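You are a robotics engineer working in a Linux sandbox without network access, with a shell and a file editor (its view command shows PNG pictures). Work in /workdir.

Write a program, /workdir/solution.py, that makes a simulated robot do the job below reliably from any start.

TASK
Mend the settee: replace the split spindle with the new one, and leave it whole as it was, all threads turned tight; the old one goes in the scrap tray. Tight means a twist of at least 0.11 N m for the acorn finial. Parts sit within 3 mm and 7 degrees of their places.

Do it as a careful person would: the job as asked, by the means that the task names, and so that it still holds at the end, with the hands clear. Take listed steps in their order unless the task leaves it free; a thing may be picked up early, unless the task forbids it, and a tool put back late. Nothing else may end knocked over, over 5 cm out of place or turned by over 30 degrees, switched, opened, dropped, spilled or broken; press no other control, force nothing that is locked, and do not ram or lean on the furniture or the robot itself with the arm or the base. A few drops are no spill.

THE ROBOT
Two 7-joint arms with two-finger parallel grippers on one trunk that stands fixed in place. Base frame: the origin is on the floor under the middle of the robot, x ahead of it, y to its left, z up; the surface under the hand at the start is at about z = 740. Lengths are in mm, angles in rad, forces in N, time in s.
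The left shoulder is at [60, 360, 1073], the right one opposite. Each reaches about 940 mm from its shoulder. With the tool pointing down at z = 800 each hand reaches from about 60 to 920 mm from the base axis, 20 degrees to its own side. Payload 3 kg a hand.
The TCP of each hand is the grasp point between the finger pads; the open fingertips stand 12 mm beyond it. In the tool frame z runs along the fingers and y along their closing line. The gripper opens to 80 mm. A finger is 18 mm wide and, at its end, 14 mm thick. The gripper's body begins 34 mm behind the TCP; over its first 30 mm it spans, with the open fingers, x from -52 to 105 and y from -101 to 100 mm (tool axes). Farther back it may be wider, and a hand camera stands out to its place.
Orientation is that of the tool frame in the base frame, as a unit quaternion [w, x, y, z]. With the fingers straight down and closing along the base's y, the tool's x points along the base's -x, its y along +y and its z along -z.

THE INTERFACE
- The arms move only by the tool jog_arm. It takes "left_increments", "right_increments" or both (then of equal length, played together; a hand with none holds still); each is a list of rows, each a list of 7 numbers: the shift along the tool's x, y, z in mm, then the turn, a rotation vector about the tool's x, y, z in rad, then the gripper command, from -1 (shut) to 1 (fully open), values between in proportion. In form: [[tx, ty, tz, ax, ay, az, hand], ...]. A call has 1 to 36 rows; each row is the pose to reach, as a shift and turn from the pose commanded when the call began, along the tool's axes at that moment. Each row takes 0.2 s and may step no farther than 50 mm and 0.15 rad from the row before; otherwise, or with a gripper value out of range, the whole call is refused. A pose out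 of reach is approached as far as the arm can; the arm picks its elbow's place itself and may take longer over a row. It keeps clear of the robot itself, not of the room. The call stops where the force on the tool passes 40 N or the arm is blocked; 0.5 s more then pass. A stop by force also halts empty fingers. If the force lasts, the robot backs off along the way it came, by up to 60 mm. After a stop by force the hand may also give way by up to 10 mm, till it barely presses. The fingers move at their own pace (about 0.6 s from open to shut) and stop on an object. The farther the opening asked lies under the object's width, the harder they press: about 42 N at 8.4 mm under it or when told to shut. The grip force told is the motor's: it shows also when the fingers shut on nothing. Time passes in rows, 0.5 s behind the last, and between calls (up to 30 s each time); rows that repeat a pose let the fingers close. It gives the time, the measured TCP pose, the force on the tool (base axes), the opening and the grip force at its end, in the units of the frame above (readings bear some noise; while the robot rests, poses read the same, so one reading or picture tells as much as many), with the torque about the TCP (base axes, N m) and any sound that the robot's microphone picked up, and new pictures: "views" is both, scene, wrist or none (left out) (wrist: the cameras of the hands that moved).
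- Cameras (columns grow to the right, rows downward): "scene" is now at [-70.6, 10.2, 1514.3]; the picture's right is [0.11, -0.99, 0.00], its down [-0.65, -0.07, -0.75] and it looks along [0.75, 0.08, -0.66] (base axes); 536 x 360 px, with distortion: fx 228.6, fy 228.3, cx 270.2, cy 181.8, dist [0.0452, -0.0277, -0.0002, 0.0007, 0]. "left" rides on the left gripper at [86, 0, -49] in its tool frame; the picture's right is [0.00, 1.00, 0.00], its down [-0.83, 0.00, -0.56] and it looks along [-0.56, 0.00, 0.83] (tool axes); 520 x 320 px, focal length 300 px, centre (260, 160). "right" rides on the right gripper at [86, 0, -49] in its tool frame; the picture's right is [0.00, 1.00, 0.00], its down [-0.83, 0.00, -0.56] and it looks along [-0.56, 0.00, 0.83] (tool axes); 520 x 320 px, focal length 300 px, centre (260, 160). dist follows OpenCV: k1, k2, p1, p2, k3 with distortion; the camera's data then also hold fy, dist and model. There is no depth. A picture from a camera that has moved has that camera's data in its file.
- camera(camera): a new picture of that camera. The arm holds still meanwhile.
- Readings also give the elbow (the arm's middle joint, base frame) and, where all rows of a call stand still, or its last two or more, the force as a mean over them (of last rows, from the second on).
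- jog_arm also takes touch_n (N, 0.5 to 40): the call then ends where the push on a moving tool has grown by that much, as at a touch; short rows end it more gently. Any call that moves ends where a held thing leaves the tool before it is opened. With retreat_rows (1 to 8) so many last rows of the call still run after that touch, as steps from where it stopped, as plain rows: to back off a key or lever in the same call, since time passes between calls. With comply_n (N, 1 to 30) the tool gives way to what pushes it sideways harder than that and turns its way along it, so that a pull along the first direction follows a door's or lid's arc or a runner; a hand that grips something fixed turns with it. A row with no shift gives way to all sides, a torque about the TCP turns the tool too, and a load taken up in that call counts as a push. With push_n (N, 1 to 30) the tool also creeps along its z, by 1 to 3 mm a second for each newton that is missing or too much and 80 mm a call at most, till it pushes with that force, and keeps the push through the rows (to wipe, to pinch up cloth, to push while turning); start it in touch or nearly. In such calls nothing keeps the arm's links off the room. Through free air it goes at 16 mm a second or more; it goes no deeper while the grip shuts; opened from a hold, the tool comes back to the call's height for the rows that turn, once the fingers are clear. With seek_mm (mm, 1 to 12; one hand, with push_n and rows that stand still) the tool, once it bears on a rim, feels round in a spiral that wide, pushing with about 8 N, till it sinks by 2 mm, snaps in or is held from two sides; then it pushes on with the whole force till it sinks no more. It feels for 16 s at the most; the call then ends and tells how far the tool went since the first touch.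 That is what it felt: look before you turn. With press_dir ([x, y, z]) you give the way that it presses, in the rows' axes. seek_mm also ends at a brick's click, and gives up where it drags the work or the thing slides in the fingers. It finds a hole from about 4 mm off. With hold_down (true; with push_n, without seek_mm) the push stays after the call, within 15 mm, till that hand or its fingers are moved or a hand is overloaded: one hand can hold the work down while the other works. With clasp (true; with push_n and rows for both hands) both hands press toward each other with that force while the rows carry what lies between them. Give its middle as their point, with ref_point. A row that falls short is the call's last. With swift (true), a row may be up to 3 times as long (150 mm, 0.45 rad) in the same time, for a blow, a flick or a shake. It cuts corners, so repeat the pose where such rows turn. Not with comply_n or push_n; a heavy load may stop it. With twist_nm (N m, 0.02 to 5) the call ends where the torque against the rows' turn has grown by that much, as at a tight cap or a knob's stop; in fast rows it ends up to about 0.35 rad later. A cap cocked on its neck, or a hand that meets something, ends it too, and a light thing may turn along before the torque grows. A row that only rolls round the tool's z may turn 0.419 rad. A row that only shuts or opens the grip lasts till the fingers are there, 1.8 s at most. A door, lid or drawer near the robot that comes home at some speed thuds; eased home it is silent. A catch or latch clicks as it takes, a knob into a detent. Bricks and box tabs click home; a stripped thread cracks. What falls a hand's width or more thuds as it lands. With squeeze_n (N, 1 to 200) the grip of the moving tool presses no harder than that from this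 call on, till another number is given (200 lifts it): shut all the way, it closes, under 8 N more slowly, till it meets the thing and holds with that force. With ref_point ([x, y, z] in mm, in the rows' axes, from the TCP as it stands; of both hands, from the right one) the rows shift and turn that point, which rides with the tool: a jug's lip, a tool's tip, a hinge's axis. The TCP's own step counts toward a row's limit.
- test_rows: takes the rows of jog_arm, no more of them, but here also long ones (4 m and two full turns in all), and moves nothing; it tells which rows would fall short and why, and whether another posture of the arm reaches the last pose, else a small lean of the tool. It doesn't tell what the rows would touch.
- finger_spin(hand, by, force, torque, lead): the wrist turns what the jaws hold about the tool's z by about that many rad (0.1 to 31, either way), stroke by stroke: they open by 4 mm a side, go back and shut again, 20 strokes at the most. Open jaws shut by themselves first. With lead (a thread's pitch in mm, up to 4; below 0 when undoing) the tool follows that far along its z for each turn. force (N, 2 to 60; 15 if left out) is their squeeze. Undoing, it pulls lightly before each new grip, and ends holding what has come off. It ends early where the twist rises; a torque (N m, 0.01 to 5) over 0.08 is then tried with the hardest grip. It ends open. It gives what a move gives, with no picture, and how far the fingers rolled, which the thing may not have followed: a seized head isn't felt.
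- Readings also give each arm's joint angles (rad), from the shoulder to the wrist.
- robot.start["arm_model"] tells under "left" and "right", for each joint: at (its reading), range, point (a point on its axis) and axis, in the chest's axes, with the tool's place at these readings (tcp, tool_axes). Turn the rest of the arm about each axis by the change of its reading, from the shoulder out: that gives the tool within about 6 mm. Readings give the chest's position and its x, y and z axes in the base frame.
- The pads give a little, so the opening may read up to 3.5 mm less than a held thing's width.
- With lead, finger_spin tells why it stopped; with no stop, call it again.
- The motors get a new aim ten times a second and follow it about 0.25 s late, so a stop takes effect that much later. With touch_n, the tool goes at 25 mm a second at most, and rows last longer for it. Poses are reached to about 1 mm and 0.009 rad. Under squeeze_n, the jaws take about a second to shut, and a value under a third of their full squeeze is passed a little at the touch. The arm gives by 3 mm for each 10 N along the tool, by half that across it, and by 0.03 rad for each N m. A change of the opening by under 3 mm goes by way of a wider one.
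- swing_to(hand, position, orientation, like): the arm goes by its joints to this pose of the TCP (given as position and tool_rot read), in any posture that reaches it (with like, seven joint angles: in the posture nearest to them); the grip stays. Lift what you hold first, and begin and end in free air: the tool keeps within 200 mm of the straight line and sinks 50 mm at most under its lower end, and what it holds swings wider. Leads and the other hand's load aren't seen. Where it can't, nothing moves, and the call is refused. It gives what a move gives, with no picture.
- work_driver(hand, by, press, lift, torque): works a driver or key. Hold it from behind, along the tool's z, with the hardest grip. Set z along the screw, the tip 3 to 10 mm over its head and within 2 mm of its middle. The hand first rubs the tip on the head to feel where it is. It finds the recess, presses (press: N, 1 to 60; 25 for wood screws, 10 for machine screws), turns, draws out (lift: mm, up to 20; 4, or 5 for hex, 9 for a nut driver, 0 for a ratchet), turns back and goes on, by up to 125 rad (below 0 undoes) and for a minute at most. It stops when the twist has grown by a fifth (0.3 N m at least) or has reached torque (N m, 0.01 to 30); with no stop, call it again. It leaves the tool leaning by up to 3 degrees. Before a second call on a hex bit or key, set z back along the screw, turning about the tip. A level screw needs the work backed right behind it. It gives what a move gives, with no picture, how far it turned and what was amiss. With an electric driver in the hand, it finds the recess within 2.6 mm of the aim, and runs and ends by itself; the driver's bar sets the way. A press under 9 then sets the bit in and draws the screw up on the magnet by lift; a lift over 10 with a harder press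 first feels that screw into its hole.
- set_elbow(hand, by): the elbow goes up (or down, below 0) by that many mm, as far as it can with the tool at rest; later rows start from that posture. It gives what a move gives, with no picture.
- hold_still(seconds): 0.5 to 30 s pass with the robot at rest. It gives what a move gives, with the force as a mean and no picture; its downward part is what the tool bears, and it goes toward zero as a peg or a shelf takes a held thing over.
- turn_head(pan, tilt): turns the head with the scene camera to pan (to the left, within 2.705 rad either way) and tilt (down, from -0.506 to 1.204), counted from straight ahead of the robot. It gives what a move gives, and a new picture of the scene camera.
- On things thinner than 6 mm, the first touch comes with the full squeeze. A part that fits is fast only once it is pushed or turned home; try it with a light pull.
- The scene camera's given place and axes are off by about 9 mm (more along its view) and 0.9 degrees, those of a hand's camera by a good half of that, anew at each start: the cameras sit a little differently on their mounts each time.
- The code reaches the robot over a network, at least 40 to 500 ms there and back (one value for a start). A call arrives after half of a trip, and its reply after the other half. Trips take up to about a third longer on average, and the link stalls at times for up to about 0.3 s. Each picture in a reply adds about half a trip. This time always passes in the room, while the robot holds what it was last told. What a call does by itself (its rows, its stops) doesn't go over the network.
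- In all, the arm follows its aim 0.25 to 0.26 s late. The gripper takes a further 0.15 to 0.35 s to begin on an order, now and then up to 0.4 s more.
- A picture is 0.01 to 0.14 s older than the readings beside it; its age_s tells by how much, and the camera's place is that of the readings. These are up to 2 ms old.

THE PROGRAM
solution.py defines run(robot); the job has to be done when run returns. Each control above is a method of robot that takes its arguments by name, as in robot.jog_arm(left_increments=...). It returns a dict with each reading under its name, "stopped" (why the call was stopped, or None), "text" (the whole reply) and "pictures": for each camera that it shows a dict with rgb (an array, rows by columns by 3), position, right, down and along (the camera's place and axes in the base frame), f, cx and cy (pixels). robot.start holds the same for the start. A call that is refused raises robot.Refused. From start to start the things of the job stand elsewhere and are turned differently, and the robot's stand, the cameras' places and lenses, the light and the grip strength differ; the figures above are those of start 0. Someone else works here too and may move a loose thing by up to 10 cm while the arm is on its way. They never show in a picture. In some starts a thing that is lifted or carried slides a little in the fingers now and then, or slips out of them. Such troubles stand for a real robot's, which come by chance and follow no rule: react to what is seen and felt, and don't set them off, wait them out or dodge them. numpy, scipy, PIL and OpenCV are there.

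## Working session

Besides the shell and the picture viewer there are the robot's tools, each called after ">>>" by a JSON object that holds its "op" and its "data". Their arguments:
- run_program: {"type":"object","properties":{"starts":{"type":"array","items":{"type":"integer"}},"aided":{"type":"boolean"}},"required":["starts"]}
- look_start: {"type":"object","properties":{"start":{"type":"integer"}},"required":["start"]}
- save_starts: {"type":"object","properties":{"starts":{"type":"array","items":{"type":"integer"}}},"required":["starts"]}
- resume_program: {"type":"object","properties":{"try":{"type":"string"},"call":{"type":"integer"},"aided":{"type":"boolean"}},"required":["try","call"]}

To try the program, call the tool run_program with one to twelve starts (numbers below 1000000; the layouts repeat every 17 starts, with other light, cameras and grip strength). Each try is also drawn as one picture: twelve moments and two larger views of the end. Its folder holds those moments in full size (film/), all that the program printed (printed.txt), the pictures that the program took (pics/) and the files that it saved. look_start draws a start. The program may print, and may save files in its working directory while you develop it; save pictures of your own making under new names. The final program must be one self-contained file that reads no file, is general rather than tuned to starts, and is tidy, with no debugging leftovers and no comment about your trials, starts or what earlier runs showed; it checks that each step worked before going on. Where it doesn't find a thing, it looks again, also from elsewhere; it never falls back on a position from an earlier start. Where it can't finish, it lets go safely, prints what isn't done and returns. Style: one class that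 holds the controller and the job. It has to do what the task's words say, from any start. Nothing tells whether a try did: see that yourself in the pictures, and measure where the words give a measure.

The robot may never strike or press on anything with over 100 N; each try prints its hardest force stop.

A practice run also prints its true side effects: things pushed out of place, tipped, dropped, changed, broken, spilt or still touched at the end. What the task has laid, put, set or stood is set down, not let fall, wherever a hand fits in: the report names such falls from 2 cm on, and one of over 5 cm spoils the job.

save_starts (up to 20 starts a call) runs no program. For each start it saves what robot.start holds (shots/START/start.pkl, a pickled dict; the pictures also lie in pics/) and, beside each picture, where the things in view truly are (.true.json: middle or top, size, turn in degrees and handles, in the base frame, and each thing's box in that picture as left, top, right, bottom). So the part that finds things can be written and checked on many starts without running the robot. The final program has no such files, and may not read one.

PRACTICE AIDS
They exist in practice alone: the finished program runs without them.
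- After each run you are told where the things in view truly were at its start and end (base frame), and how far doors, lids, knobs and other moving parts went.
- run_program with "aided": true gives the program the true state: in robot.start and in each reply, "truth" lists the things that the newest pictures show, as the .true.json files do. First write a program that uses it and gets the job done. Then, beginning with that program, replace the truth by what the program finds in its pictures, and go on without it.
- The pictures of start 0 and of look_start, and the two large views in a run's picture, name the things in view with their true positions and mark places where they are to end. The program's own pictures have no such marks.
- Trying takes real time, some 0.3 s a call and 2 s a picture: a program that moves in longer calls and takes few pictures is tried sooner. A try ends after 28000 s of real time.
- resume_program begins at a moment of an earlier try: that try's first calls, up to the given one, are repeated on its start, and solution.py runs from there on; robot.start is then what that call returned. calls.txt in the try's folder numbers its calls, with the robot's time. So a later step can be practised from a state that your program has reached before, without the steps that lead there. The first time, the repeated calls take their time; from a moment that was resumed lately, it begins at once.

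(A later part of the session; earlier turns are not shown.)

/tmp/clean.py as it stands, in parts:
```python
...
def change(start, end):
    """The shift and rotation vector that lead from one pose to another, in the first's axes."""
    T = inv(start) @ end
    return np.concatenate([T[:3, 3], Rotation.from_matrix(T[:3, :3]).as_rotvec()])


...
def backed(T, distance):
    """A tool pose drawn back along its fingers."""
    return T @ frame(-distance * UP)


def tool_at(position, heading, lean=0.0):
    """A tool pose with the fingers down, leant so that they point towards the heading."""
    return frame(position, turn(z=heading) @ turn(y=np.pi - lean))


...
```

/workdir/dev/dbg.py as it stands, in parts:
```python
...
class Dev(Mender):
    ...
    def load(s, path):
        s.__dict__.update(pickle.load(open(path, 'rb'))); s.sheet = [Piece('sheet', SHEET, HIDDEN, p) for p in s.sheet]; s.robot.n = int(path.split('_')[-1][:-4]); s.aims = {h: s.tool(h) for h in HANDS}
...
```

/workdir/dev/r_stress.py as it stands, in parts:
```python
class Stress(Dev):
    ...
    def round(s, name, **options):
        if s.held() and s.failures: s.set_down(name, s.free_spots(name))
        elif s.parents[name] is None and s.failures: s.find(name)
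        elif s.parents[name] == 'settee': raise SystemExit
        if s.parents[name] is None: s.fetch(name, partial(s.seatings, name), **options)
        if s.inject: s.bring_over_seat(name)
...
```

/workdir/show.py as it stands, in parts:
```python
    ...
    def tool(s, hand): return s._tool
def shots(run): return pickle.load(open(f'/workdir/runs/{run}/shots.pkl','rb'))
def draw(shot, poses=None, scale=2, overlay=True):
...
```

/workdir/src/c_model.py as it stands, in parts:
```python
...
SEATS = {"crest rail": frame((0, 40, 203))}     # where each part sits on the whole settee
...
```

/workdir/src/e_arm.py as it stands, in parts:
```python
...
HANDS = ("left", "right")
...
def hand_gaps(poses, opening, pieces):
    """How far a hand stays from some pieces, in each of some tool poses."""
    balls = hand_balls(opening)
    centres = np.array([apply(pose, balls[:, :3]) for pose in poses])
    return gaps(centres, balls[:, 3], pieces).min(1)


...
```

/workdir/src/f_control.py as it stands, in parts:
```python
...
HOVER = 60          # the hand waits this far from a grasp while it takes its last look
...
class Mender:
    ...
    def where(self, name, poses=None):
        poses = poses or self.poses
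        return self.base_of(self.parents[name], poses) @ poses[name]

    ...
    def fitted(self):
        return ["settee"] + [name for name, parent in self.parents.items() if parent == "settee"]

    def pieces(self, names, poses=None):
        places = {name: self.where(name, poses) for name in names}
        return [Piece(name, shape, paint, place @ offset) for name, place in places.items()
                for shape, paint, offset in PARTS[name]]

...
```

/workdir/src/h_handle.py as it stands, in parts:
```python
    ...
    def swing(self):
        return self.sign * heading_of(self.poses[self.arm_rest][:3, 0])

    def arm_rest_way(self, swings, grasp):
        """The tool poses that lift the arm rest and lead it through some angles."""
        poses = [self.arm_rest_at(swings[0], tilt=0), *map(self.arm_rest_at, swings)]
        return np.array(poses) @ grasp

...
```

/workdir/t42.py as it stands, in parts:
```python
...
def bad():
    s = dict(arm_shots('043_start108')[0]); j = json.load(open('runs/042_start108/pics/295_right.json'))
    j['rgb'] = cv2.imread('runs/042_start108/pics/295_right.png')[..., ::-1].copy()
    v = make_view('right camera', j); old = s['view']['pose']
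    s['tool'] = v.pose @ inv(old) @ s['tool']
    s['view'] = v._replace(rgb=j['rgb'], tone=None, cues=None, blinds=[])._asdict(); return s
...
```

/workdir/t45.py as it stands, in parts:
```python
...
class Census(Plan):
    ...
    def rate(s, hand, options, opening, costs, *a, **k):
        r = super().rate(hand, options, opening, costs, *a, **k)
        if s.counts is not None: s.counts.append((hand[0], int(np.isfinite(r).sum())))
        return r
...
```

>>> {"op": "run_program", "data": {"starts": [1060,1061,1062,1063,1064,1065,1068,1070,1074,1075], "aided": true}}

```text
start 1060: the program ran to its end; ended at 692 s after 341 calls; force stops 0; side effects: none; picture: runs/044_start1060/film.png
truly, at the start (base frame, mm): settee seat middle [665.0, -85.0, 851.0], turned -115.0 degrees; long back rod middle [728.0, -45.0, 878.0], turned -115.0 degrees; long back rod middle [710.0, -83.0, 878.0], turned -115.0 degrees; long back rod middle [693.0, -121.0, 878.0], turned -115.0 degrees; long back rod middle [675.0, -159.0, 878.0], turned -115.0 degrees; spindle middle [673.0, 27.0, 847.0], turned -115.0 degrees; spindle middle [520.0, -95.0, 774.0], turned -162.0 degrees; arm rest middle [710.0, 10.0, 876.0], turned -115.0 degrees; post bobbin middle [746.0, -7.0, 907.0], turned -115.0 degrees; arm rest middle [621.0, -180.0, 876.0], turned -115.0 degrees; post bobbin middle [657.0, -197.0, 907.0], turned -115.0 degrees; crest rail middle [701.0, -102.0, 943.0], turned -115.0 degrees; acorn finial middle [746.0, -7.0, 972.0], turned -115.0 degrees; acorn finial middle [657.0, -197.0, 972.0], turned -115.0 degrees; split spindle middle [585.0, -163.0, 847.0], turned -115.0 degrees; doll scrap tray top [682.0, -310.0, 744.0], turned 162.0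 degrees
truly, at the end (base frame, mm): settee seat middle [672.0, -78.0, 851.0], turned -112.0 degrees; long back rod middle [733.0, -35.0, 878.0], turned -112.0 degrees; long back rod middle [717.0, -74.0, 878.0], turned -112.0 degrees; long back rod middle [702.0, -113.0, 878.0], turned -112.0 degrees; long back rod middle [686.0, -151.0, 878.0], turned -112.0 degrees; spindle middle [675.0, 34.0, 847.0], turned -112.0 degrees; spindle middle [596.0, -160.0, 847.0], turned 178.0 degrees; arm rest middle [712.0, 19.0, 876.0], turned -112.0 degrees; post bobbin middle [749.0, 4.0, 907.0], turned -113.0 degrees; arm rest middle [633.0, -176.0, 876.0], turned -112.0 degrees; post bobbin middle [670.0, -191.0, 907.0], turned -90.0 degrees; crest rail middle [709.0, -93.0, 943.0], turned -112.0 degrees; acorn finial middle [749.0, 4.0, 974.0], turned 112.0 degrees; acorn finial middle [431.0, 46.0, 757.0], turned -146.0 degrees; split spindle middle [687.0, -316.0, 753.0], turned -179.0 degrees; doll scrap tray top [682.0, -309.0, 744.0], turned 162.0 degrees
Trying to swing the arm rest aside: the arm rest slid in the fingers
Trying to put the arm rest back: it does not sit on the spindle
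Trying to put the arm rest back: the fingers did not close on the right arm rest
calls 341 pics 72 time 691.3

start 1061: the program ran to its end; ended at 702 s after 376 calls; force stops 0; side effects: none; picture: runs/044_start1061/film.png
truly, at the start (base frame, mm): settee seat middle [629.0, 5.0, 851.0], turned -109.0 degrees; long back rod middle [687.0, 51.0, 878.0], turned -109.0 degrees; long back rod middle [673.0, 12.0, 878.0], turned -109.0 degrees; long back rod middle [660.0, -28.0, 878.0], turned -109.0 degrees; long back rod middle [646.0, -68.0, 878.0], turned -109.0 degrees; spindle middle [625.0, 117.0, 847.0], turned -109.0 degrees; spindle middle [654.0, 279.0, 774.0], turned -23.0 degrees; arm rest middle [663.0, 104.0, 876.0], turned -109.0 degrees; post bobbin middle [701.0, 91.0, 907.0], turned -109.0 degrees; arm rest middle [594.0, -94.0, 876.0], turned -109.0 degrees; post bobbin middle [632.0, -107.0, 907.0], turned -109.0 degrees; crest rail middle [666.0, -8.0, 943.0], turned -109.0 degrees; acorn finial middle [701.0, 91.0, 972.0], turned -109.0 degrees; acorn finial middle [632.0, -108.0, 972.0], turned -109.0 degrees; split spindle middle [557.0, -81.0, 847.0], turned -109.0 degrees; doll scrap tray top [674.0, -208.0, 744.0], turned 4.0 degrees
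truly, at the end (base frame, mm): settee seat middle [627.0, 2.0, 851.0], turned -109.0 degrees; long back rod middle [685.0, 48.0, 878.0], turned -110.0 degrees; long back rod middle [671.0, 8.0, 878.0], turned -109.0 degrees; long back rod middle [657.0, -31.0, 878.0], turned -109.0 degrees; long back rod middle [644.0, -71.0, 878.0], turned -109.0 degrees; spindle middle [623.0, 114.0, 847.0], turned -109.0 degrees; spindle middle [554.0, -85.0, 847.0], turned 93.0 degrees; arm rest middle [660.0, 101.0, 876.0], turned -109.0 degrees; post bobbin middle [698.0, 88.0, 907.0], turned -110.0 degrees; arm rest middle [591.0, -109.0, 873.0], turned -93.0 degrees; post bobbin middle [630.0, -111.0, 909.0], turned -96.0 degrees; crest rail middle [664.0, -11.0, 949.0], turned -109.0 degrees; acorn finial middle [698.0, 88.0, 974.0], turned 114.0 degrees; acorn finial middle [455.0, 126.0, 757.0], turned -150.0 degrees; split spindle middle [682.0, -209.0, 754.0], turned -125.0 degrees; doll scrap tray top [674.0, -208.0, 744.0], turned 4.0 degrees
Trying to put the split spindle in the scrap tray: x
Trying to put the split spindle in the scrap tray: x
Trying to put the split spindle in the scrap tray: x
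Trying to put the split spindle in the scrap tray: x
Trying to put the arm rest back: the arm rest slid in the fingers
Trying to put the arm rest back: x
Trying to put the arm rest back: no hand can get there
Trying to put the arm rest back: no hand can get there
Trying to put the arm rest back: no hand can get there
Trying to put the arm rest back: no hand can get there
Trying to put the arm rest back: no hand can get there
Trying to put the arm rest back: no hand can get there
STEP FAILED put the arm rest back
calls 376 pics 91 time 701.4

start 1062: the program ran to its end; ended at 586 s after 293 calls; force stops 0; side effects: none; picture: runs/044_start1062/film.png
truly, at the start (base frame, mm): settee seat middle [658.0, -44.0, 851.0], turned -93.0 degrees; long back rod middle [701.0, 17.0, 878.0], turned -93.0 degrees; long back rod middle [699.0, -25.0, 878.0], turned -93.0 degrees; long back rod middle [697.0, -67.0, 878.0], turned -93.0 degrees; long back rod middle [695.0, -109.0, 878.0], turned -93.0 degrees; spindle middle [624.0, 63.0, 847.0], turned -93.0 degrees; spindle middle [505.0, 232.0, 774.0], turned 131.0 degrees; arm rest middle [664.0, 61.0, 876.0], turned -93.0 degrees; post bobbin middle [704.0, 59.0, 907.0], turned -93.0 degrees; arm rest middle [652.0, -149.0, 876.0], turned -93.0 degrees; post bobbin middle [692.0, -151.0, 907.0], turned -93.0 degrees; crest rail middle [698.0, -46.0, 943.0], turned -93.0 degrees; acorn finial middle [704.0, 59.0, 972.0], turned -93.0 degrees; acorn finial middle [692.0, -151.0, 972.0], turned -93.0 degrees; split spindle middle [612.0, -147.0, 847.0], turned -93.0 degrees; doll scrap tray top [590.0, -250.0, 744.0], turned -90.0 degrees
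truly, at the end (base frame, mm): settee seat middle [656.0, -48.0, 851.0], turned -93.0 degrees; long back rod middle [700.0, 13.0, 878.0], turned -94.0 degrees; long back rod middle [697.0, -29.0, 878.0], turned -93.0 degrees; long back rod middle [695.0, -71.0, 878.0], turned -94.0 degrees; long back rod middle [693.0, -113.0, 878.0], turned -93.0 degrees; spindle middle [623.0, 60.0, 847.0], turned -93.0 degrees; spindle middle [610.0, -150.0, 847.0], turned -59.0 degrees; arm rest middle [662.0, 57.0, 876.0], turned -93.0 degrees; post bobbin middle [702.0, 55.0, 907.0], turned -94.0 degrees; arm rest middle [651.0, -152.0, 876.0], turned -93.0 degrees; post bobbin middle [690.0, -155.0, 907.0], turned -74.0 degrees; crest rail middle [696.0, -50.0, 943.0], turned -93.0 degrees; acorn finial middle [703.0, 55.0, 974.0], turned 131.0 degrees; acorn finial middle [712.0, -350.0, 757.0], turned -127.0 degrees; split spindle middle [596.0, -261.0, 754.0], turned -168.0 degrees; doll scrap tray top [590.0, -250.0, 744.0], turned -90.0 degrees
Trying to put the arm rest back: it does not sit on the spindle
calls 293 pics 59 time 585.9

start 1063: the program ran to its end; ended at 821 s after 400 calls; force stops 0; side effects: none; picture: runs/044_start1063/film.png
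truly, at the start (base frame, mm): settee seat middle [609.0, -57.0, 851.0], turned -81.0 degrees; long back rod middle [639.0, 11.0, 878.0], turned -81.0 degrees; long back rod middle [645.0, -31.0, 878.0], turned -81.0 degrees; long back rod middle [651.0, -72.0, 878.0], turned -81.0 degrees; long back rod middle [658.0, -114.0, 878.0], turned -81.0 degrees; spindle middle [553.0, 40.0, 847.0], turned -81.0 degrees; spindle middle [749.0, 88.0, 774.0], turned -46.0 degrees; arm rest middle [593.0, 46.0, 876.0], turned -81.0 degrees; post bobbin middle [632.0, 53.0, 907.0], turned -81.0 degrees; arm rest middle [625.0, -161.0, 876.0], turned -81.0 degrees; post bobbin middle [664.0, -155.0, 907.0], turned -81.0 degrees; crest rail middle [648.0, -51.0, 943.0], turned -81.0 degrees; acorn finial middle [632.0, 53.0, 972.0], turned -81.0 degrees; acorn finial middle [664.0, -155.0, 972.0], turned -81.0 degrees; split spindle middle [585.0, -167.0, 847.0], turned -81.0 degrees; doll scrap tray top [640.0, -300.0, 744.0], turned -90.0 degrees
truly, at the end (base frame, mm): settee seat middle [613.0, -61.0, 851.0], turned -81.0 degrees; long back rod middle [642.0, 7.0, 878.0], turned -81.0 degrees; long back rod middle [649.0, -34.0, 878.0], turned -81.0 degrees; long back rod middle [656.0, -75.0, 878.0], turned -81.0 degrees; long back rod middle [663.0, -117.0, 878.0], turned -81.0 degrees; spindle middle [556.0, 36.0, 847.0], turned -80.0 degrees; spindle middle [590.0, -172.0, 847.0], turned 76.0 degrees; arm rest middle [596.0, 42.0, 876.0], turned -81.0 degrees; post bobbin middle [635.0, 49.0, 907.0], turned -82.0 degrees; arm rest middle [633.0, -176.0, 873.0], turned -64.0 degrees; post bobbin middle [669.0, -158.0, 909.0], turned -62.0 degrees; crest rail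 middle [652.0, -55.0, 949.0], turned -81.0 degrees; acorn finial middle [635.0, 49.0, 974.0], turned 143.0 degrees; acorn finial middle [572.0, -447.0, 757.0], turned -74.0 degrees; split spindle middle [642.0, -303.0, 754.0], turned -112.0 degrees; doll scrap tray top [640.0, -300.0, 744.0], turned -90.0 degrees
Trying to swing the arm rest aside: the arm rest slid in the fingers
Trying to put the split spindle in the scrap tray: x
Trying to put the split spindle in the scrap tray: x
Trying to put the split spindle in the scrap tray: x
Trying to put the split spindle in the scrap tray: x
Trying to put the arm rest back: the arm rest slid in the fingers
Trying to put the arm rest back: x
Trying to put the arm rest back: no hand can get there
Trying to put the arm rest back: no hand can get there
Trying to put the arm rest back: no hand can get there
Trying to put the arm rest back: no hand can get there
Trying to put the arm rest back: no hand can get there
Trying to put the arm rest back: no hand can get there
STEP FAILED put the arm rest back
calls 400 pics 97 time 820.5

start 1064: the program ran to its end; ended at 915 s after 408 calls; force stops 0; side effects: none; picture: runs/044_start1064/film.png
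truly, at the start (base frame, mm): settee seat middle [705.0, -91.0, 851.0], turned -111.0 degrees; long back rod middle [764.0, -46.0, 878.0], turned -111.0 degrees; long back rod middle [749.0, -85.0, 878.0], turned -111.0 degrees; long back rod middle [735.0, -124.0, 878.0], turned -111.0 degrees; long back rod middle [720.0, -164.0, 878.0], turned -111.0 degrees; spindle middle [705.0, 22.0, 847.0], turned -111.0 degrees; spindle middle [508.0, 105.0, 774.0], turned -165.0 degrees; arm rest middle [742.0, 8.0, 876.0], turned -111.0 degrees; post bobbin middle [779.0, -7.0, 907.0], turned -111.0 degrees; arm rest middle [667.0, -189.0, 876.0], turned -111.0 degrees; post bobbin middle [705.0, -203.0, 907.0], turned -111.0 degrees; crest rail middle [742.0, -105.0, 943.0], turned -111.0 degrees; acorn finial middle [779.0, -7.0, 972.0], turned -111.0 degrees; acorn finial middle [705.0, -203.0, 972.0], turned -111.0 degrees; split spindle middle [630.0, -174.0, 847.0], turned -111.0 degrees; doll scrap tray top [485.0, -122.0, 744.0], turned -171.0 degrees
truly, at the end (base frame, mm): settee seat middle [683.0, -77.0, 851.0], turned -103.0 degrees; long back rod middle [736.0, -24.0, 878.0], turned -103.0 degrees; long back rod middle [727.0, -65.0, 878.0], turned -103.0 degrees; long back rod middle [717.0, -106.0, 878.0], turned -103.0 degrees; long back rod middle [708.0, -147.0, 878.0], turned -103.0 degrees; spindle middle [667.0, 35.0, 847.0], turned -102.0 degrees; spindle middle [621.0, -170.0, 847.0], turned -2.0 degrees; arm rest middle [706.0, 25.0, 876.0], turned -103.0 degrees; post bobbin middle [744.0, 17.0, 907.0], turned -103.0 degrees; arm rest middle [660.0, -179.0, 876.0], turned -103.0 degrees; post bobbin middle [699.0, -188.0, 907.0], turned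 -106.0 degrees; crest rail middle [722.0, -86.0, 943.0], turned -103.0 degrees; acorn finial middle [745.0, 17.0, 974.0], turned 121.0 degrees; acorn finial middle [663.0, -330.0, 757.0], turned 124.0 degrees; split spindle middle [487.0, -120.0, 754.0], turned -112.0 degrees; doll scrap tray top [485.0, -122.0, 744.0], turned -171.0 degrees
Trying to put the split spindle in the scrap tray: x
Trying to put the split spindle in the scrap tray: x
Trying to put the split spindle in the scrap tray: x
Trying to put the split spindle in the scrap tray: x
Trying to put the arm rest back: the arm rest slid in the fingers
Trying to put the arm rest back: x
calls 408 pics 96 time 914.3

start 1065: the program ran to its end; ended at 841 s after 405 calls; force stops 0; side effects: none; picture: runs/044_start1065/film.png
truly, at the start (base frame, mm): settee seat middle [617.0, -30.0, 851.0], turned -111.0 degrees; long back rod middle [677.0, 14.0, 878.0], turned -111.0 degrees; long back rod middle [662.0, -25.0, 878.0], turned -111.0 degrees; long back rod middle [646.0, -64.0, 878.0], turned -111.0 degrees; long back rod middle [631.0, -103.0, 878.0], turned -111.0 degrees; spindle middle [618.0, 83.0, 847.0], turned -111.0 degrees; spindle middle [612.0, 146.0, 774.0], turned -168.0 degrees; arm rest middle [655.0, 68.0, 876.0], turned -111.0 degrees; post bobbin middle [692.0, 53.0, 907.0], turned -111.0 degrees; arm rest middle [578.0, -128.0, 876.0], turned -111.0 degrees; post bobbin middle [615.0, -142.0, 907.0], turned -111.0 degrees; crest rail middle [654.0, -44.0, 943.0], turned -111.0 degrees; acorn finial middle [692.0, 53.0, 972.0], turned -111.0 degrees; acorn finial middle [616.0, -142.0, 972.0], turned -111.0 degrees; split spindle middle [541.0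, -113.0, 847.0], turned -111.0 degrees; doll scrap tray top [590.0, -250.0, 744.0], turned -90.0 degrees
truly, at the end (base frame, mm): settee seat middle [620.0, -30.0, 851.0], turned -115.0 degrees; long back rod middle [683.0, 10.0, 878.0], turned -115.0 degrees; long back rod middle [665.0, -28.0, 878.0], turned -115.0 degrees; long back rod middle [647.0, -66.0, 878.0], turned -115.0 degrees; long back rod middle [630.0, -104.0, 878.0], turned -115.0 degrees; spindle middle [627.0, 82.0, 847.0], turned -115.0 degrees; spindle middle [539.0, -109.0, 847.0], turned -172.0 degrees; arm rest middle [663.0, 65.0, 876.0], turned -115.0 degrees; post bobbin middle [700.0, 49.0, 907.0], turned -115.0 degrees; arm rest middle [576.0, -125.0, 876.0], turned -115.0 degrees; post bobbin middle [612.0, -142.0, 907.0], turned -109.0 degrees; crest rail middle [656.0, -47.0, 943.0], turned -115.0 degrees; acorn finial middle [700.0, 48.0, 974.0], turned 110.0 degrees; acorn finial middle [440.0, 129.0, 757.0], turned -151.0 degrees; split spindle middle [591.0, -252.0, 754.0], turned 169.0 degrees; doll scrap tray top [590.0, -250.0, 744.0], turned -90.0 degrees
Trying to swing the arm rest aside: the arm rest slid in the fingers
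Trying to put the split spindle in the scrap tray: x
Trying to put the split spindle in the scrap tray: x
Trying to put the split spindle in the scrap tray: x
Trying to put the split spindle in the scrap tray: x
Trying to put the arm rest back: it does not sit on the spindle
calls 405 pics 95 time 840.0

start 1068: the program ran to its end; ended at 483 s after 278 calls; force stops 0; side effects: none; picture: runs/044_start1068/film.png
truly, at the start (base frame, mm): settee seat middle [551.0, -113.0, 851.0], turned -122.0 degrees; long back rod middle [618.0, -81.0, 878.0], turned -122.0 degrees; long back rod middle [596.0, -117.0, 878.0], turned -122.0 degrees; long back rod middle [573.0, -152.0, 878.0], turned -122.0 degrees; long back rod middle [551.0, -188.0, 878.0], turned -122.0 degrees; spindle middle [573.0, -3.0, 847.0], turned -122.0 degrees; spindle middle [786.0, -8.0, 774.0], turned -153.0 degrees; arm rest middle [607.0, -24.0, 876.0], turned -122.0 degrees; post bobbin middle [640.0, -46.0, 907.0], turned -122.0 degrees; arm rest middle [494.0, -202.0, 876.0], turned -122.0 degrees; post bobbin middle [528.0, -223.0, 907.0], turned -122.0 degrees; crest rail middle [584.0, -135.0, 943.0], turned -122.0 degrees; acorn finial middle [641.0, -46.0, 972.0], turned -122.0 degrees; acorn finial middle [528.0, -223.0, 972.0], turned -122.0 degrees; split spindle middle [461.0, -181.0, 847.0], turned -122.0 degrees; doll scrap tray top [774.0, -243.0, 744.0], turned -155.0 degrees
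truly, at the end (base frame, mm): settee seat middle [548.0, -115.0, 851.0], turned -124.0 degrees; long back rod middle [616.0, -85.0, 878.0], turned -124.0 degrees; long back rod middle [593.0, -120.0, 878.0], turned -124.0 degrees; long back rod middle [570.0, -155.0, 878.0], turned -124.0 degrees; long back rod middle [547.0, -190.0, 878.0], turned -124.0 degrees; spindle middle [573.0, -6.0, 847.0], turned -123.0 degrees; spindle middle [457.0, -181.0, 847.0], turned -72.0 degrees; arm rest middle [606.0, -28.0, 876.0], turned -124.0 degrees; post bobbin middle [639.0, -50.0, 907.0], turned -124.0 degrees; arm rest middle [490.0, -203.0, 876.0], turned -124.0 degrees; post bobbin middle [523.0, -225.0, 907.0], turned -117.0 degrees; crest rail middle [581.0, -138.0, 943.0], turned -124.0 degrees; acorn finial middle [640.0, -50.0, 974.0], turned 100.0 degrees; acorn finial middle [576.0, 106.0, 757.0], turned -109.0 degrees; split spindle middle [774.0, -241.0, 754.0], turned -170.0 degrees; doll scrap tray top [774.0, -243.0, 744.0], turned -155.0 degrees
Trying to swing the arm rest aside: the arm rest slid in the fingers
calls 278 pics 54 time 483.2

start 1070: the program ran to its end; ended at 922 s after 445 calls; force stops 0; side effects: none; picture: runs/044_start1070/film.png
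truly, at the start (base frame, mm): settee seat middle [531.0, -29.0, 851.0], turned -40.0 degrees; long back rod middle [509.0, 42.0, 878.0], turned -40.0 degrees; long back rod middle [541.0, 15.0, 878.0], turned -40.0 degrees; long back rod middle [573.0, -12.0, 878.0], turned -40.0 degrees; long back rod middle [605.0, -40.0, 878.0], turned -40.0 degrees; spindle middle [425.0, 8.0, 847.0], turned -40.0 degrees; spindle middle [765.0, 14.0, 774.0], turned -116.0 degrees; arm rest middle [451.0, 39.0, 876.0], turned -40.0 degrees; post bobbin middle [477.0, 69.0, 907.0], turned -40.0 degrees; arm rest middle [611.0, -97.0, 876.0], turned -40.0 degrees; post bobbin middle [637.0, -67.0, 907.0], turned -40.0 degrees; crest rail middle [557.0, 1.0, 943.0], turned -40.0 degrees; acorn finial middle [477.0, 69.0, 972.0], turned -40.0 degrees; acorn finial middle [637.0, -67.0, 972.0], turned -40.0 degrees; split spindle middle [585.0, -128.0, 847.0], turned -40.0 degrees; doll scrap tray top [559.0, -247.0, 744.0], turned 49.0 degrees
truly, at the end (base frame, mm): settee seat middle [531.0, -28.0, 851.0], turned -41.0 degrees; long back rod middle [510.0, 44.0, 878.0], turned -41.0 degrees; long back rod middle [542.0, 16.0, 878.0], turned -41.0 degrees; long back rod middle [573.0, -11.0, 878.0], turned -41.0 degrees; long back rod middle [605.0, -39.0, 878.0], turned -41.0 degrees; spindle middle [426.0, 11.0, 847.0], turned -41.0 degrees; spindle middle [584.0, -127.0, 847.0], turned 8.0 degrees; arm rest middle [452.0, 41.0, 876.0], turned -41.0 degrees; post bobbin middle [478.0, 71.0, 907.0], turned -42.0 degrees; arm rest middle [610.0, -97.0, 876.0], turned -41.0 degrees; post bobbin middle [636.0, -67.0, 907.0], turned -32.0 degrees; crest rail middle [558.0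, 2.0, 943.0], turned -41.0 degrees; acorn finial middle [478.0, 72.0, 974.0], turned -175.0 degrees; acorn finial middle [801.0, -215.0, 757.0], turned -79.0 degrees; split spindle middle [560.0, -246.0, 754.0], turned -135.0 degrees; doll scrap tray top [559.0, -247.0, 744.0], turned 49.0 degrees
Trying to put the split spindle in the scrap tray: x
Trying to put the split spindle in the scrap tray: x
Trying to put the split spindle in the scrap tray: x
Trying to put the split spindle in the scrap tray: x
Trying to put the split spindle in the scrap tray: stopped (right hand): the held thing left the tool; the commanded pose is now the measured one
Trying to put the arm rest back: it does not sit on the spindle
Trying to put the arm rest back: the hand met something on its way to the right arm rest
Trying to put the arm rest back: the hand met something on its way to the right arm rest
Trying to put the arm rest back: the fingers did not close on the right arm rest
calls 445 pics 109 time 921.9

start 1074: the program ran to its end; ended at 3750 s after 1540 calls; force stops 0; side effects: doll stump split on the floor; doll stump split was dropped, not set down; picture: runs/044_start1074/film.png
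truly, at the start (base frame, mm): settee seat middle [412.0, 24.0, 851.0], turned -96.0 degrees; long back rod middle [458.0, 83.0, 878.0], turned -96.0 degrees; long back rod middle [454.0, 41.0, 878.0], turned -96.0 degrees; long back rod middle [450.0, -1.0, 878.0], turned -96.0 degrees; long back rod middle [445.0, -43.0, 878.0], turned -96.0 degrees; spindle middle [383.0, 133.0, 847.0], turned -96.0 degrees; spindle middle [675.0, -21.0, 774.0], turned -170.0 degrees; arm rest middle [423.0, 128.0, 876.0], turned -96.0 degrees; post bobbin middle [462.0, 124.0, 907.0], turned -96.0 degrees; arm rest middle [401.0, -80.0, 876.0], turned -96.0 degrees; post bobbin middle [441.0, -85.0, 907.0], turned -96.0 degrees; crest rail middle [452.0, 20.0, 943.0], turned -96.0 degrees; acorn finial middle [462.0, 124.0, 972.0], turned -96.0 degrees; acorn finial middle [441.0, -85.0, 972.0], turned -96.0 degrees; split spindle middle [361.0, -76.0, 847.0], turned -96.0 degrees; doll scrap tray top [667.0, -115.0, 744.0], turned 16.0 degrees
truly, at the end (base frame, mm): settee seat middle [413.0, 22.0, 851.0], turned -96.0 degrees; long back rod middle [460.0, 80.0, 878.0], turned -97.0 degrees; long back rod middle [455.0, 38.0, 878.0], turned -96.0 degrees; long back rod middle [450.0, -3.0, 878.0], turned -97.0 degrees; long back rod middle [446.0, -45.0, 878.0], turned -96.0 degrees; spindle middle [385.0, 131.0, 847.0], turned -96.0 degrees; spindle middle [675.0, -21.0, 774.0], turned -170.0 degrees; arm rest middle [424.0, 126.0, 876.0], turned -96.0 degrees; post bobbin middle [464.0, 122.0, 907.0], turned -96.0 degrees; arm rest middle [413.0, -114.0, 876.0], turned -45.0 degrees; post bobbin middle [441.0, -86.0, 907.0], turned -77.0 degrees; crest rail middle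 [452.0, 17.0, 943.0], turned -96.0 degrees; acorn finial middle [465.0, 122.0, 974.0], turned 128.0 degrees; acorn finial middle [315.0, 207.0, 757.0], turned -148.0 degrees; doll scrap tray top [667.0, -115.0, 744.0], turned 16.0 degrees; scrap tray middle [667.0, -115.0, 752.0], turned 16.0 degrees
Trying to put the split spindle in the scrap tray: x
Trying to put the split spindle in the scrap tray: x
Trying to put the split spindle in the scrap tray: x
Trying to put the split spindle in the scrap tray: x
Trying to put the split spindle in the scrap tray: the split spindle is nowhere to be seen
Trying to put the split spindle in the scrap tray: the split spindle is nowhere to be seen
Trying to put the split spindle in the scrap tray: the split spindle is nowhere to be seen
Trying to put the split spindle in the scrap tray: the split spindle is nowhere to be seen
STEP FAILED put the split spindle in the scrap tray
calls 1540 pics 657 time 3749.9

start 1075: the program ran to its end; ended at 688 s after 380 calls; force stops 0; side effects: none; picture: runs/044_start1075/film.png
truly, at the start (base frame, mm): settee seat middle [477.0, 5.0, 851.0], turned -91.0 degrees; long back rod middle [517.0, 68.0, 878.0], turned -91.0 degrees; long back rod middle [517.0, 26.0, 878.0], turned -91.0 degrees; long back rod middle [516.0, -16.0, 878.0], turned -91.0 degrees; long back rod middle [516.0, -58.0, 878.0], turned -91.0 degrees; spindle middle [437.0, 111.0, 847.0], turned -91.0 degrees; spindle middle [687.0, 78.0, 774.0], turned 32.0 degrees; arm rest middle [477.0, 110.0, 876.0], turned -91.0 degrees; post bobbin middle [517.0, 110.0, 907.0], turned -91.0 degrees; arm rest middle [476.0, -100.0, 876.0], turned -91.0 degrees; post bobbin middle [516.0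, -100.0, 907.0], turned -91.0 degrees; crest rail middle [516.0, 5.0, 943.0], turned -91.0 degrees; acorn finial middle [517.0, 110.0, 972.0], turned -91.0 degrees; acorn finial middle [516.0, -100.0, 972.0], turned -91.0 degrees; split spindle middle [436.0, -99.0, 847.0], turned -91.0 degrees; doll scrap tray top [693.0, -96.0, 744.0], turned -31.0 degrees
truly, at the end (base frame, mm): settee seat middle [479.0, 6.0, 851.0], turned -91.0 degrees; long back rod middle [520.0, 69.0, 878.0], turned -91.0 degrees; long back rod middle [519.0, 27.0, 878.0], turned -91.0 degrees; long back rod middle [519.0, -15.0, 878.0], turned -91.0 degrees; long back rod middle [518.0, -57.0, 878.0], turned -91.0 degrees; spindle middle [440.0, 111.0, 847.0], turned -90.0 degrees; spindle middle [438.0, -98.0, 847.0], turned -157.0 degrees; arm rest middle [480.0, 111.0, 876.0], turned -90.0 degrees; post bobbin middle [520.0, 110.0, 907.0], turned -90.0 degrees; arm rest middle [481.0, -115.0, 873.0], turned -67.0 degrees; post bobbin middle [518.0, -100.0, 909.0], turned -81.0 degrees; crest rail middle [519.0, 6.0, 949.0], turned -90.0 degrees; acorn finial middle [520.0, 111.0, 974.0], turned 132.0 degrees; acorn finial middle [568.0, -244.0, 757.0], turned -135.0 degrees; split spindle middle [701.0, -97.0, 754.0], turned 79.0 degrees; doll scrap tray top [693.0, -96.0, 744.0], turned -31.0 degrees
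Trying to put the split spindle in the scrap tray: x
Trying to put the split spindle in the scrap tray: x
Trying to put the split spindle in the scrap tray: x
Trying to put the split spindle in the scrap tray: x
Trying to put the arm rest back: the arm rest slid in the fingers
Trying to put the arm rest back: x
Trying to put the arm rest back: no hand can get there
Trying to put the arm rest back: no hand can get there
Trying to put the arm rest back: no hand can get there
Trying to put the arm rest back: no hand can get there
Trying to put the arm rest back: no hand can get there
Trying to put the arm rest back: no hand can get there
STEP FAILED put the arm rest back
calls 380 pics 91 time 687.5
```

```bash
cd /workdir; cp solution.py /tmp/dev_044.py; cp old/solution_042.py solution.py; for s in 1060 1061 1062 1063 1064 1065 1068 1070 1075; do echo "== $s"; grep -h "PLAN\|SAG.*arm\|INJECT\|ARMGRASP\|TROUBLE:" runs/044_start$s/log.txt | grep -v "('x')" | cut -c1-130 | uniq -f3 | head -22; done; tail -1 runs/044_start1074/log.txt | cut -c1-60;  tail -1 runs/044_start1070/log.txt | cut -c1-60
```

```text
== 1060
#0 t0 r0.0 PLAN {'out': ['low'], 'home': ['blind'], 'tray': np.False_}
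#163 t365 r19.5 INJECT low 5.842733664401897 blind False
#163 t365 r19.5 ARMGRASP right [  0.  -76.    7.2] from -0.01 op 25.3
#165 t366 r19.7 SAG right arm rest 4.8
#167 t371 r20.1 TROUBLE: RuntimeError('the arm rest slid in the fingers') ['swing_arm_rest_out', 'swing_arm_rest', 'swing_arm_rest
#186 t404 r20.8 ARMGRASP right [  0.  -76.    7.2] from -0.0 op 25.1
#188 t405 r21.0 SAG right arm rest 0.3
#268 t560 r25.2 INJECT low 4.9014909229840296 blind True
#268 t560 r25.2 ARMGRASP right [  0.  -76.    7.2] from 0.88 op 25.4
#280 t582 r26.6 TROUBLE: RuntimeError('it does not sit on the spindle') ['swing_arm_rest_home']
#294 t611 r27.4 TROUBLE: RuntimeError('the fingers did not close on the right arm rest') ['swing_arm_rest_home', 'swing_arm_rest',
#309 t638 r27.8 ARMGRASP left [  0.  -62.    7.8] from 0.2 op 25.2
#311 t639 r28.0 SAG right arm rest -0.8
== 1061
#0 t0 r0.0 PLAN {'out': [], 'home': ['low', 'drop'], 'tray': np.True_}
#151 t320 r18.3 ARMGRASP left [  0.  -72.    7.4] from -0.0 op 25.5
#153 t321 r18.5 SAG right arm rest -0.3
#316 t582 r25.2 INJECT low 6.066454897926968 blind False
#316 t582 r25.2 ARMGRASP left [  0.  -72.    7.4] from 0.88 op 25.1
#318 t588 r25.9 SAG right arm rest 6.7
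#320 t598 r26.6 TROUBLE: RuntimeError('the arm rest slid in the fingers') ['swing_arm_rest_home', 'swing_arm_rest', 'swing_arm_res
#338 t621 r27.1 ARMGRASP left [  0.  -72.    7.4] from 0.87 op 25.1
#339 t627 r27.6 INJECT let go at 0.30119063761295484
#346 t638 r28.1 TROUBLE: RuntimeError('no hand can get there') ['swing_arm_rest_home', 'swing_arm_rest', 'swing_arm_rest', 'take_a
== 1062
#0 t0 r0.0 PLAN {'out': [], 'home': ['blind'], 'tray': np.False_}
#146 t319 r15.6 ARMGRASP right [  0.  -76.    7.2] from -0.0 op 25.2
#148 t321 r15.9 SAG right arm rest 0.1
#237 t484 r20.4 INJECT low 3.6383637064619005 blind True
#237 t484 r20.4 ARMGRASP right [  0.  -76.    7.2] from 0.91 op 24.6
#249 t507 r21.9 TROUBLE: RuntimeError('it does not sit on the spindle') ['swing_arm_rest_home']
#265 t538 r22.5 ARMGRASP right [  0.  -76.    7.2] from 0.09 op 25.4
#267 t540 r22.8 SAG right arm rest -0.3
== 1063
#0 t0 r0.0 PLAN {'out': ['low'], 'home': ['low', 'drop'], 'tray': np.True_}
#146 t319 r18.4 INJECT low 6.473552699538774 blind False
#146 t319 r18.4 ARMGRASP right [  0.  -76.    7.2] from -0.0 op 25.0
#148 t321 r18.6 SAG right arm rest 5.1
#150 t326 r19.0 TROUBLE: RuntimeError('the arm rest slid in the fingers') ['swing_arm_rest_out', 'swing_arm_rest', 'swing_arm_rest
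#169 t360 r19.7 ARMGRASP right [  0.  -76.    7.2] from -0.0 op 25.4
#171 t362 r19.9 SAG right arm rest -0.5
#341 t678 r27.3 INJECT low 5.265953976345923 blind False
#341 t678 r27.3 ARMGRASP right [  0.  -76.    7.2] from 0.91 op 25.1
#343 t684 r27.9 SAG right arm rest 4.8
#345 t694 r28.6 TROUBLE: RuntimeError('the arm rest slid in the fingers') ['swing_arm_rest_home', 'swing_arm_rest', 'swing_arm_res
#362 t721 r29.1 ARMGRASP right [  0.  -76.    7.2] from 0.9 op 25.3
#363 t728 r29.6 INJECT let go at 0.25252962871678264
#370 t740 r30.1 TROUBLE: RuntimeError('no hand can get there') ['swing_arm_rest_home', 'swing_arm_rest', 'swing_arm_rest', 'take_a
== 1064
#0 t0 r0.0 PLAN {'out': [], 'home': ['low', 'drop'], 'tray': np.True_}
#170 t417 r21.7 ARMGRASP right [  0.  -76.    7.2] from -0.0 op 25.3
#172 t419 r21.9 SAG right arm rest -0.0
#330 t748 r29.1 INJECT low 4.386369229623435 blind False
#330 t748 r29.1 ARMGRASP right [  0.  -76.    7.2] from 0.89 op 25.1
#332 t754 r29.8 SAG right arm rest 3.4
#334 t765 r30.6 TROUBLE: RuntimeError('the arm rest slid in the fingers') ['swing_arm_rest_home', 'swing_arm_rest', 'swing_arm_res
#352 t798 r31.0 ARMGRASP right [  0.  -76.    7.2] from 0.91 op 25.3
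#353 t805 r31.4 INJECT let go at 0.21725171786903366
#379 t855 r32.2 ARMGRASP left [  0.  -62.    7.8] from 0.21 op 25.2
#381 t857 r32.3 SAG right arm rest -0.4
== 1065
#0 t0 r0.0 PLAN {'out': ['low'], 'home': ['blind'], 'tray': np.True_}
#150 t349 r17.9 INJECT low 5.641154619630383 blind False
#150 t349 r17.9 ARMGRASP left [  0.  -72.    7.4] from -0.01 op 24.9
#152 t351 r18.2 SAG right arm rest 5.1
#154 t357 r18.5 TROUBLE: RuntimeError('the arm rest slid in the fingers') ['swing_arm_rest_out', 'swing_arm_rest', 'swing_arm_rest
#175 t390 r19.2 ARMGRASP left [  0.  -72.    7.4] from -0.01 op 25.0
#177 t392 r19.5 SAG right arm rest -0.3
#349 t727 r27.2 INJECT low 4.977591689396391 blind True
#349 t727 r27.2 ARMGRASP left [  0.  -72.    7.4] from 0.89 op 24.8
#362 t751 r28.9 TROUBLE: RuntimeError('it does not sit on the spindle') ['swing_arm_rest_home']
#378 t792 r29.5 ARMGRASP left [  0.  -76.    7.2] from 0.09 op 25.2
#380 t794 r29.7 SAG right arm rest -0.3
== 1068
#0 t0 r0.0 PLAN {'out': ['low'], 'home': ['blind'], 'tray': np.False_}
#153 t293 r17.6 INJECT low 5.739462582369483 blind False
#153 t293 r17.6 ARMGRASP left [  0.  -72.    7.4] from -0.01 op 25.2
#155 t294 r17.8 SAG right arm rest 5.4
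#157 t299 r18.1 TROUBLE: RuntimeError('the arm rest slid in the fingers') ['swing_arm_rest_out', 'swing_arm_rest', 'swing_arm_rest
#179 t327 r18.7 ARMGRASP left [  0.  -76.    7.2] from -0.01 op 25.4
#181 t328 r18.9 SAG right arm rest -0.5
#265 t462 r23.0 INJECT low 3.9468690420390025 blind True
#265 t462 r23.0 ARMGRASP left [  0.  -72.    7.4] from 0.89 op 25.0
== 1070
#0 t0 r0.0 PLAN {'out': [], 'home': ['blind'], 'tray': np.True_}
#150 t335 r18.6 ARMGRASP right [  0.  -76.    7.2] from -0.0 op 25.1
#152 t336 r18.8 SAG right arm rest -0.3
#265 t579 r24.5 TROUBLE: RuntimeError('stopped (right hand): the held thing left the tool; the commanded pose is now the measured 
#346 t734 r27.9 INJECT low 5.632336527449288 blind True
#346 t734 r27.9 ARMGRASP right [  0.  -76.    7.2] from 0.92 op 25.1
#359 t758 r29.6 TROUBLE: RuntimeError('it does not sit on the spindle') ['swing_arm_rest_home']
#373 t795 r30.1 TROUBLE: RuntimeError('the hand met something on its way to the right arm rest') ['swing_arm_rest_home', 'swing_ar
#403 t848 r31.1 TROUBLE: RuntimeError('the fingers did not close on the right arm rest') ['swing_arm_rest_home', 'swing_arm_rest',
#418 t873 r31.4 ARMGRASP right [  0.  -62.    7.8] from 0.16 op 25.6
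#420 t874 r31.6 SAG right arm rest -0.7
== 1075
#0 t0 r0.0 PLAN {'out': ['low'], 'home': ['low', 'drop'], 'tray': np.True_}
#150 t288 r16.5 INJECT low 3.9563734439007296 blind False
#150 t288 r16.5 ARMGRASP right [  0.  -76.    7.2] from -0.0 op 25.5
#152 t289 r16.6 SAG right arm rest 1.9
#319 t572 r24.1 INJECT low 4.456236920661311 blind False
#319 t572 r24.1 ARMGRASP right [  0.  -76.    7.2] from 0.91 op 25.2
#321 t578 r24.7 SAG right arm rest 4.8
#323 t587 r25.5 TROUBLE: RuntimeError('the arm rest slid in the fingers') ['swing_arm_rest_home', 'swing_arm_rest', 'swing_arm_res
#342 t611 r26.0 ARMGRASP right [  0.  -76.    7.2] from 0.9 op 25.3
#343 t616 r26.4 INJECT let go at 0.38736862957604423
#350 t627 r26.7 TROUBLE: RuntimeError('no hand can get there') ['swing_arm_rest_home', 'swing_arm_rest', 'swing_arm_rest', 'take_a
#1540 t3750 r75.4 ===== put the split spindle in the scrap t
#445 t922 r32.7 ===== press the crest rail down state saved
```

```bash
cd /workdir && cat > t46.py <<'E'
from t41 import *
def last_state(run):
    return max(int(f.split('_')[-1][:-4]) for f in glob.glob(f'runs/{run}/state_*.pkl'))
G = ((72, 0.2), (76, 0.1), (70, 0.3), (79, 0), (70, 0.42), (62, 0.42), (60, 0.55), (86, 0.1), (92, 0.1), (95, 0.1), (56, 0.55), (54, 0.7), (58, 0.42))
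print(G)
for run, n in (('044_start1061', None), ('044_start1063', None), ('044_start1075', None), ('043_start108', 171)):
    m = load(run, n or last_state(run))
    if n:
        sh = [s for s in pickle.load(open(f'runs/{run}/shots.pkl', 'rb')) if s['n'] == 186][0]; m.poses, m.parents = sh['poses'], sh['parents']
    print(run, 'swing', round(m.swing(), 2), change(SEATS[m.arm_rest], m.poses[m.arm_rest]))
    swings = np.linspace(m.swing(), 0.9 if n else 0, 10); spindles = [name for name in m.fitted() if "spindle" in name]
    for up in (0, 2):
        grasps = [tool_at((0, -out, 7 + up + 2 * lean), np.pi / 2, lean) for out, lean in G]
        poses = m.where(m.arm_rest) @ np.array(grasps)
        runs = [[backed(pose, HOVER), *m.arm_rest_way(swings, g)] for pose, g in zip(poses, grasps)]
        for op in (44, 36, 26): print('  up', up, 'gap', op, hand_gaps(poses, op, m.pieces(spindles)).round(1))
        for op in (44, 36): print('  ok', op, [''.join('#' if np.isfinite(r) else '.' for r in m.rate(h, runs, op, 0.0, without=[m.arm_rest, *spindles])) for h in HANDS])
E
OMP_NUM_THREADS=1 python3 t46.py; grep -n "TROUBLE:" runs/044_start1074/log.txt | head -5 | cut -c1-80; awk '/TROUBLE:/{c++} c==4' runs/044_start1074/log.txt | cut -c1-190 | sed -n 8,22p
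```

```text
((72, 0.2), (76, 0.1), (70, 0.3), (79, 0), (70, 0.42), (62, 0.42), (60, 0.55), (86, 0.1), (92, 0.1), (95, 0.1), (56, 0.55), (54, 0.7), (58, 0.42))
044_start1061 swing 0.28 [ 0.03  0.43  0.41  0.08 -0.01  0.28]
  up 0 gap 44 [-5.3 -5.6 -5.1 -5.8 -4.9  0.5  2.7 -5.3 -3.4 -0.9  5.4  4.6  4.1]
  up 0 gap 36 [-6.9 -7.9 -6.1 -7.9 -6.5 -0.6  1.  -5.3 -4.8 -2.2  3.6  2.7  3.1]
  up 0 gap 26 [-7.8 -8.1 -7.4 -8.5 -7.7 -1.2  0.1 -5.7 -4.9 -2.4  2.3  1.3  2.8]
  ok 44 ['######.###..#', '####...###...']
  ok 36 ['######.###..#', '####...###...']
  up 2 gap 44 [-3.3 -4.  -3.1 -3.9 -2.9  1.3  3.2 -3.3 -2.2 -0.2  6.6  5.9  4.7]
  up 2 gap 36 [-6.3 -7.  -4.7 -7.  -5.   0.3  1.5 -5.2 -3.2 -1.3  5.1  4.2  3.8]
  up 2 gap 26 [-6.9 -7.  -5.5 -7.  -5.7 -0.4  0.7 -5.6 -3.2 -1.4  4.   2.9  3.3]
  ok 44 ['######.###..#', '######.###..#']
  ok 36 ['######.###..#', '######.###..#']
044_start1063 swing 0.29 [ 0.17 -0.37  1.22  0.1  -0.    0.29]
  up 0 gap 44 [-5.7 -6.1 -5.4 -6.3 -5.2 -0.4  1.8 -5.9 -2.8 -0.2  4.6  3.8  3.1]
  up 0 gap 36 [-7.5 -8.2 -6.8 -7.7 -7.2 -1.6 -0.1 -5.7 -4.3 -1.4  2.8  1.9  2.2]
  up 0 gap 26 [-8.1 -8.5 -7.9 -8.9 -8.  -2.3 -1.1 -5.6 -4.4 -1.5  1.5  0.5  1.6]
  ok 44 ['#############', '##.#...###...']
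  ok 36 ['#############', '##.#...###...']
  up 2 gap 44 [-3.7 -4.1 -3.4 -4.3 -3.2  0.4  2.3 -3.9 -2.   0.4  5.5  5.2  3.7]
  up 2 gap 36 [-7.  -7.  -5.4 -7.  -5.6 -0.6  0.5 -4.3 -3.1 -0.8  4.   3.4  2.8]
  up 2 gap 26 [-7.  -7.  -5.9 -7.  -6.  -1.6 -0.4 -4.6 -3.1 -0.8  3.2  2.2  2.1]
  ok 44 ['#############', '##.#...###...']
  ok 36 ['#############', '##.#...###...']
044_start1075 swing 0.42 [-0.12  0.17  1.12  0.08  0.06  0.42]
  up 0 gap 44 [-7.  -7.  -7.  -6.7 -6.9 -4.1 -3.2 -4.  -0.4  2.4  0.3  0.9 -0.8]
  up 0 gap 36 [-6.  -5.5 -5.9 -4.4 -6.  -2.9 -2.  -3.3  0.8  3.4  1.2  0.8  0.2]
  up 0 gap 26 [-3.  -2.4 -2.7 -2.9 -2.5  0.1  0.9 -0.5  3.3  5.7  2.9  1.8  2.7]
  ok 44 ['######.###..#', '.#.#...#.....']
  ok 36 ['######.###..#', '.#.#...#.....']
  up 2 gap 44 [-7.  -7.  -7.  -6.5 -6.9 -2.5 -1.8 -2.   0.8  3.2  1.2  2.2  0.2]
  up 2 gap 36 [-4.2 -3.9 -4.  -3.1 -4.1 -1.6 -0.9 -1.5  1.8  4.1  2.1  2.8  1.1]
  up 2 gap 26 [-1.4 -1.  -1.2 -1.3 -1.3  1.1  1.7  0.7  4.1  6.3  4.4  3.6  3.5]
  ok 44 ['######.###..#', '.#.#...#.....']
  ok 36 ['######.###..#', '.#.#...#.....']
043_start108 swing 0.27 [-0.01  0.17  0.79  0.1  -0.01  0.27]
  up 0 gap 44 [-6.3 -6.7 -6.  -7.  -5.6  0.4  2.7 -6.5 -3.1 -0.5  5.   4.3  4. ]
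  up 0 gap 36 [-7.  -7.9 -6.2 -7.5 -6.6 -1.   0.7 -6.4 -4.9 -2.   3.   2.1  2.9]
  up 0 gap 26 [-8.7 -9.1 -8.4 -9.5 -8.6 -1.8 -0.5 -6.2 -5.4 -2.4  1.5  0.5  2.1]
  ok 44 ['#############', '##.#...###...']
  ok 36 ['#############', '##.#...###...']
  up 2 gap 44 [-4.3 -4.7 -4.  -5.  -3.8  1.   3.  -4.5 -2.5 -0.2  6.3  5.5  4.4]
  up 2 gap 36 [-6.  -7.  -5.2 -7.  -5.5 -0.2  1.1 -4.6 -3.9 -1.5  4.5  3.5  3.4]
  up 2 gap 26 [-7.  -7.1 -6.5 -7.6 -6.6 -1.2 -0.  -5.6 -4.2 -1.9  3.1  2.1  2.6]
  ok 44 ['#############', '##.#...###...']
  ok 36 ['#############', '##.#...###...']
122:#156 t336 r19.3 TROUBLE: RuntimeError('x') ['scrap_split_spindle', 'pull_out
129:#169 t360 r19.7 TROUBLE: RuntimeError('x') ['scrap_split_spindle', 'pull_out
136:#181 t385 r20.2 TROUBLE: RuntimeError('x') ['scrap_split_spindle', 'pull_out
155:#212 t436 r21.2 TROUBLE: RuntimeError('x') ['scrap_split_spindle', 'lay_in_t
1072:#541 t1318 r38.5 TROUBLE: RuntimeError('the split spindle is nowhere to be 
#217 t443 r21.4 route 2 legs 0.2s
#220 t450 r21.6 TRUE in hand split spindle [ 0.6 -0.6  5.2] tilt 29 est [1.5 0.  7.5] tilt 28.9
#222 t452 r21.6 TRUE in hand split spindle [ 1.  -0.3  5.3] tilt 26 est [1.5 0.  7.5] tilt 26.0
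#222 t452 r21.6 search 2v dark 1.4s [(0.58, [668.0, -112.0, 739.0]), (0.29, [684.0, -216.0, 739.0]), (0.22, [732.0, -200.0, 739.0])]
#224 t456 r21.7 TRUE in hand split spindle [0.5 0.5 6.1] tilt 29 est [1.5 0.  7.5] tilt 28.7
#224 t456 r21.7 search 1v dark 0.1s [(0.56, [666.0, -110.0, 739.0])]
#224 t456 r21.7 route 3 legs 0.3s
#228 t461 r21.9 TRUE in hand split spindle [1.2 0.3 7.5] tilt 35 est [1.5 0.  7.5] tilt 34.9
#230 t463 r21.9 TRUE in hand split spindle [ 1.6 -0.2  7.9] tilt 43 est [1.5 0.  7.5] tilt 43.0
#232 t470 r22.1 jog_arm left [167.4, 28.7, 770.2] F [0.1, 0.0, 1.2] T [0.0, -0.02, -0.07] op 17.3 w-1.03  []
#233 t472 r22.1 jog_arm left [167.7, 27.1, 760.1] F [-0.8, -0.9, 0.0] T [0.01, 0.0, 0.01] op 17.3 w-1.01 row 7 (left force on the tool changed by as much as was asked []
#235 t474 r22.2 route 2 legs 0.5s
#240 t486 r22.4 route 2 legs 0.3s
#243 t493 r22.5 search_part 3v split spindle 1.1s [(0.16, array([167.,  33., 775.])), (0.15, array([140.,  -6., 771.])), (0.12, array([143.,  21., 751.])), (0.1, array([164.,   0., 795.]))]
#243 t493 r22.5 route 2 legs 0.1s
```

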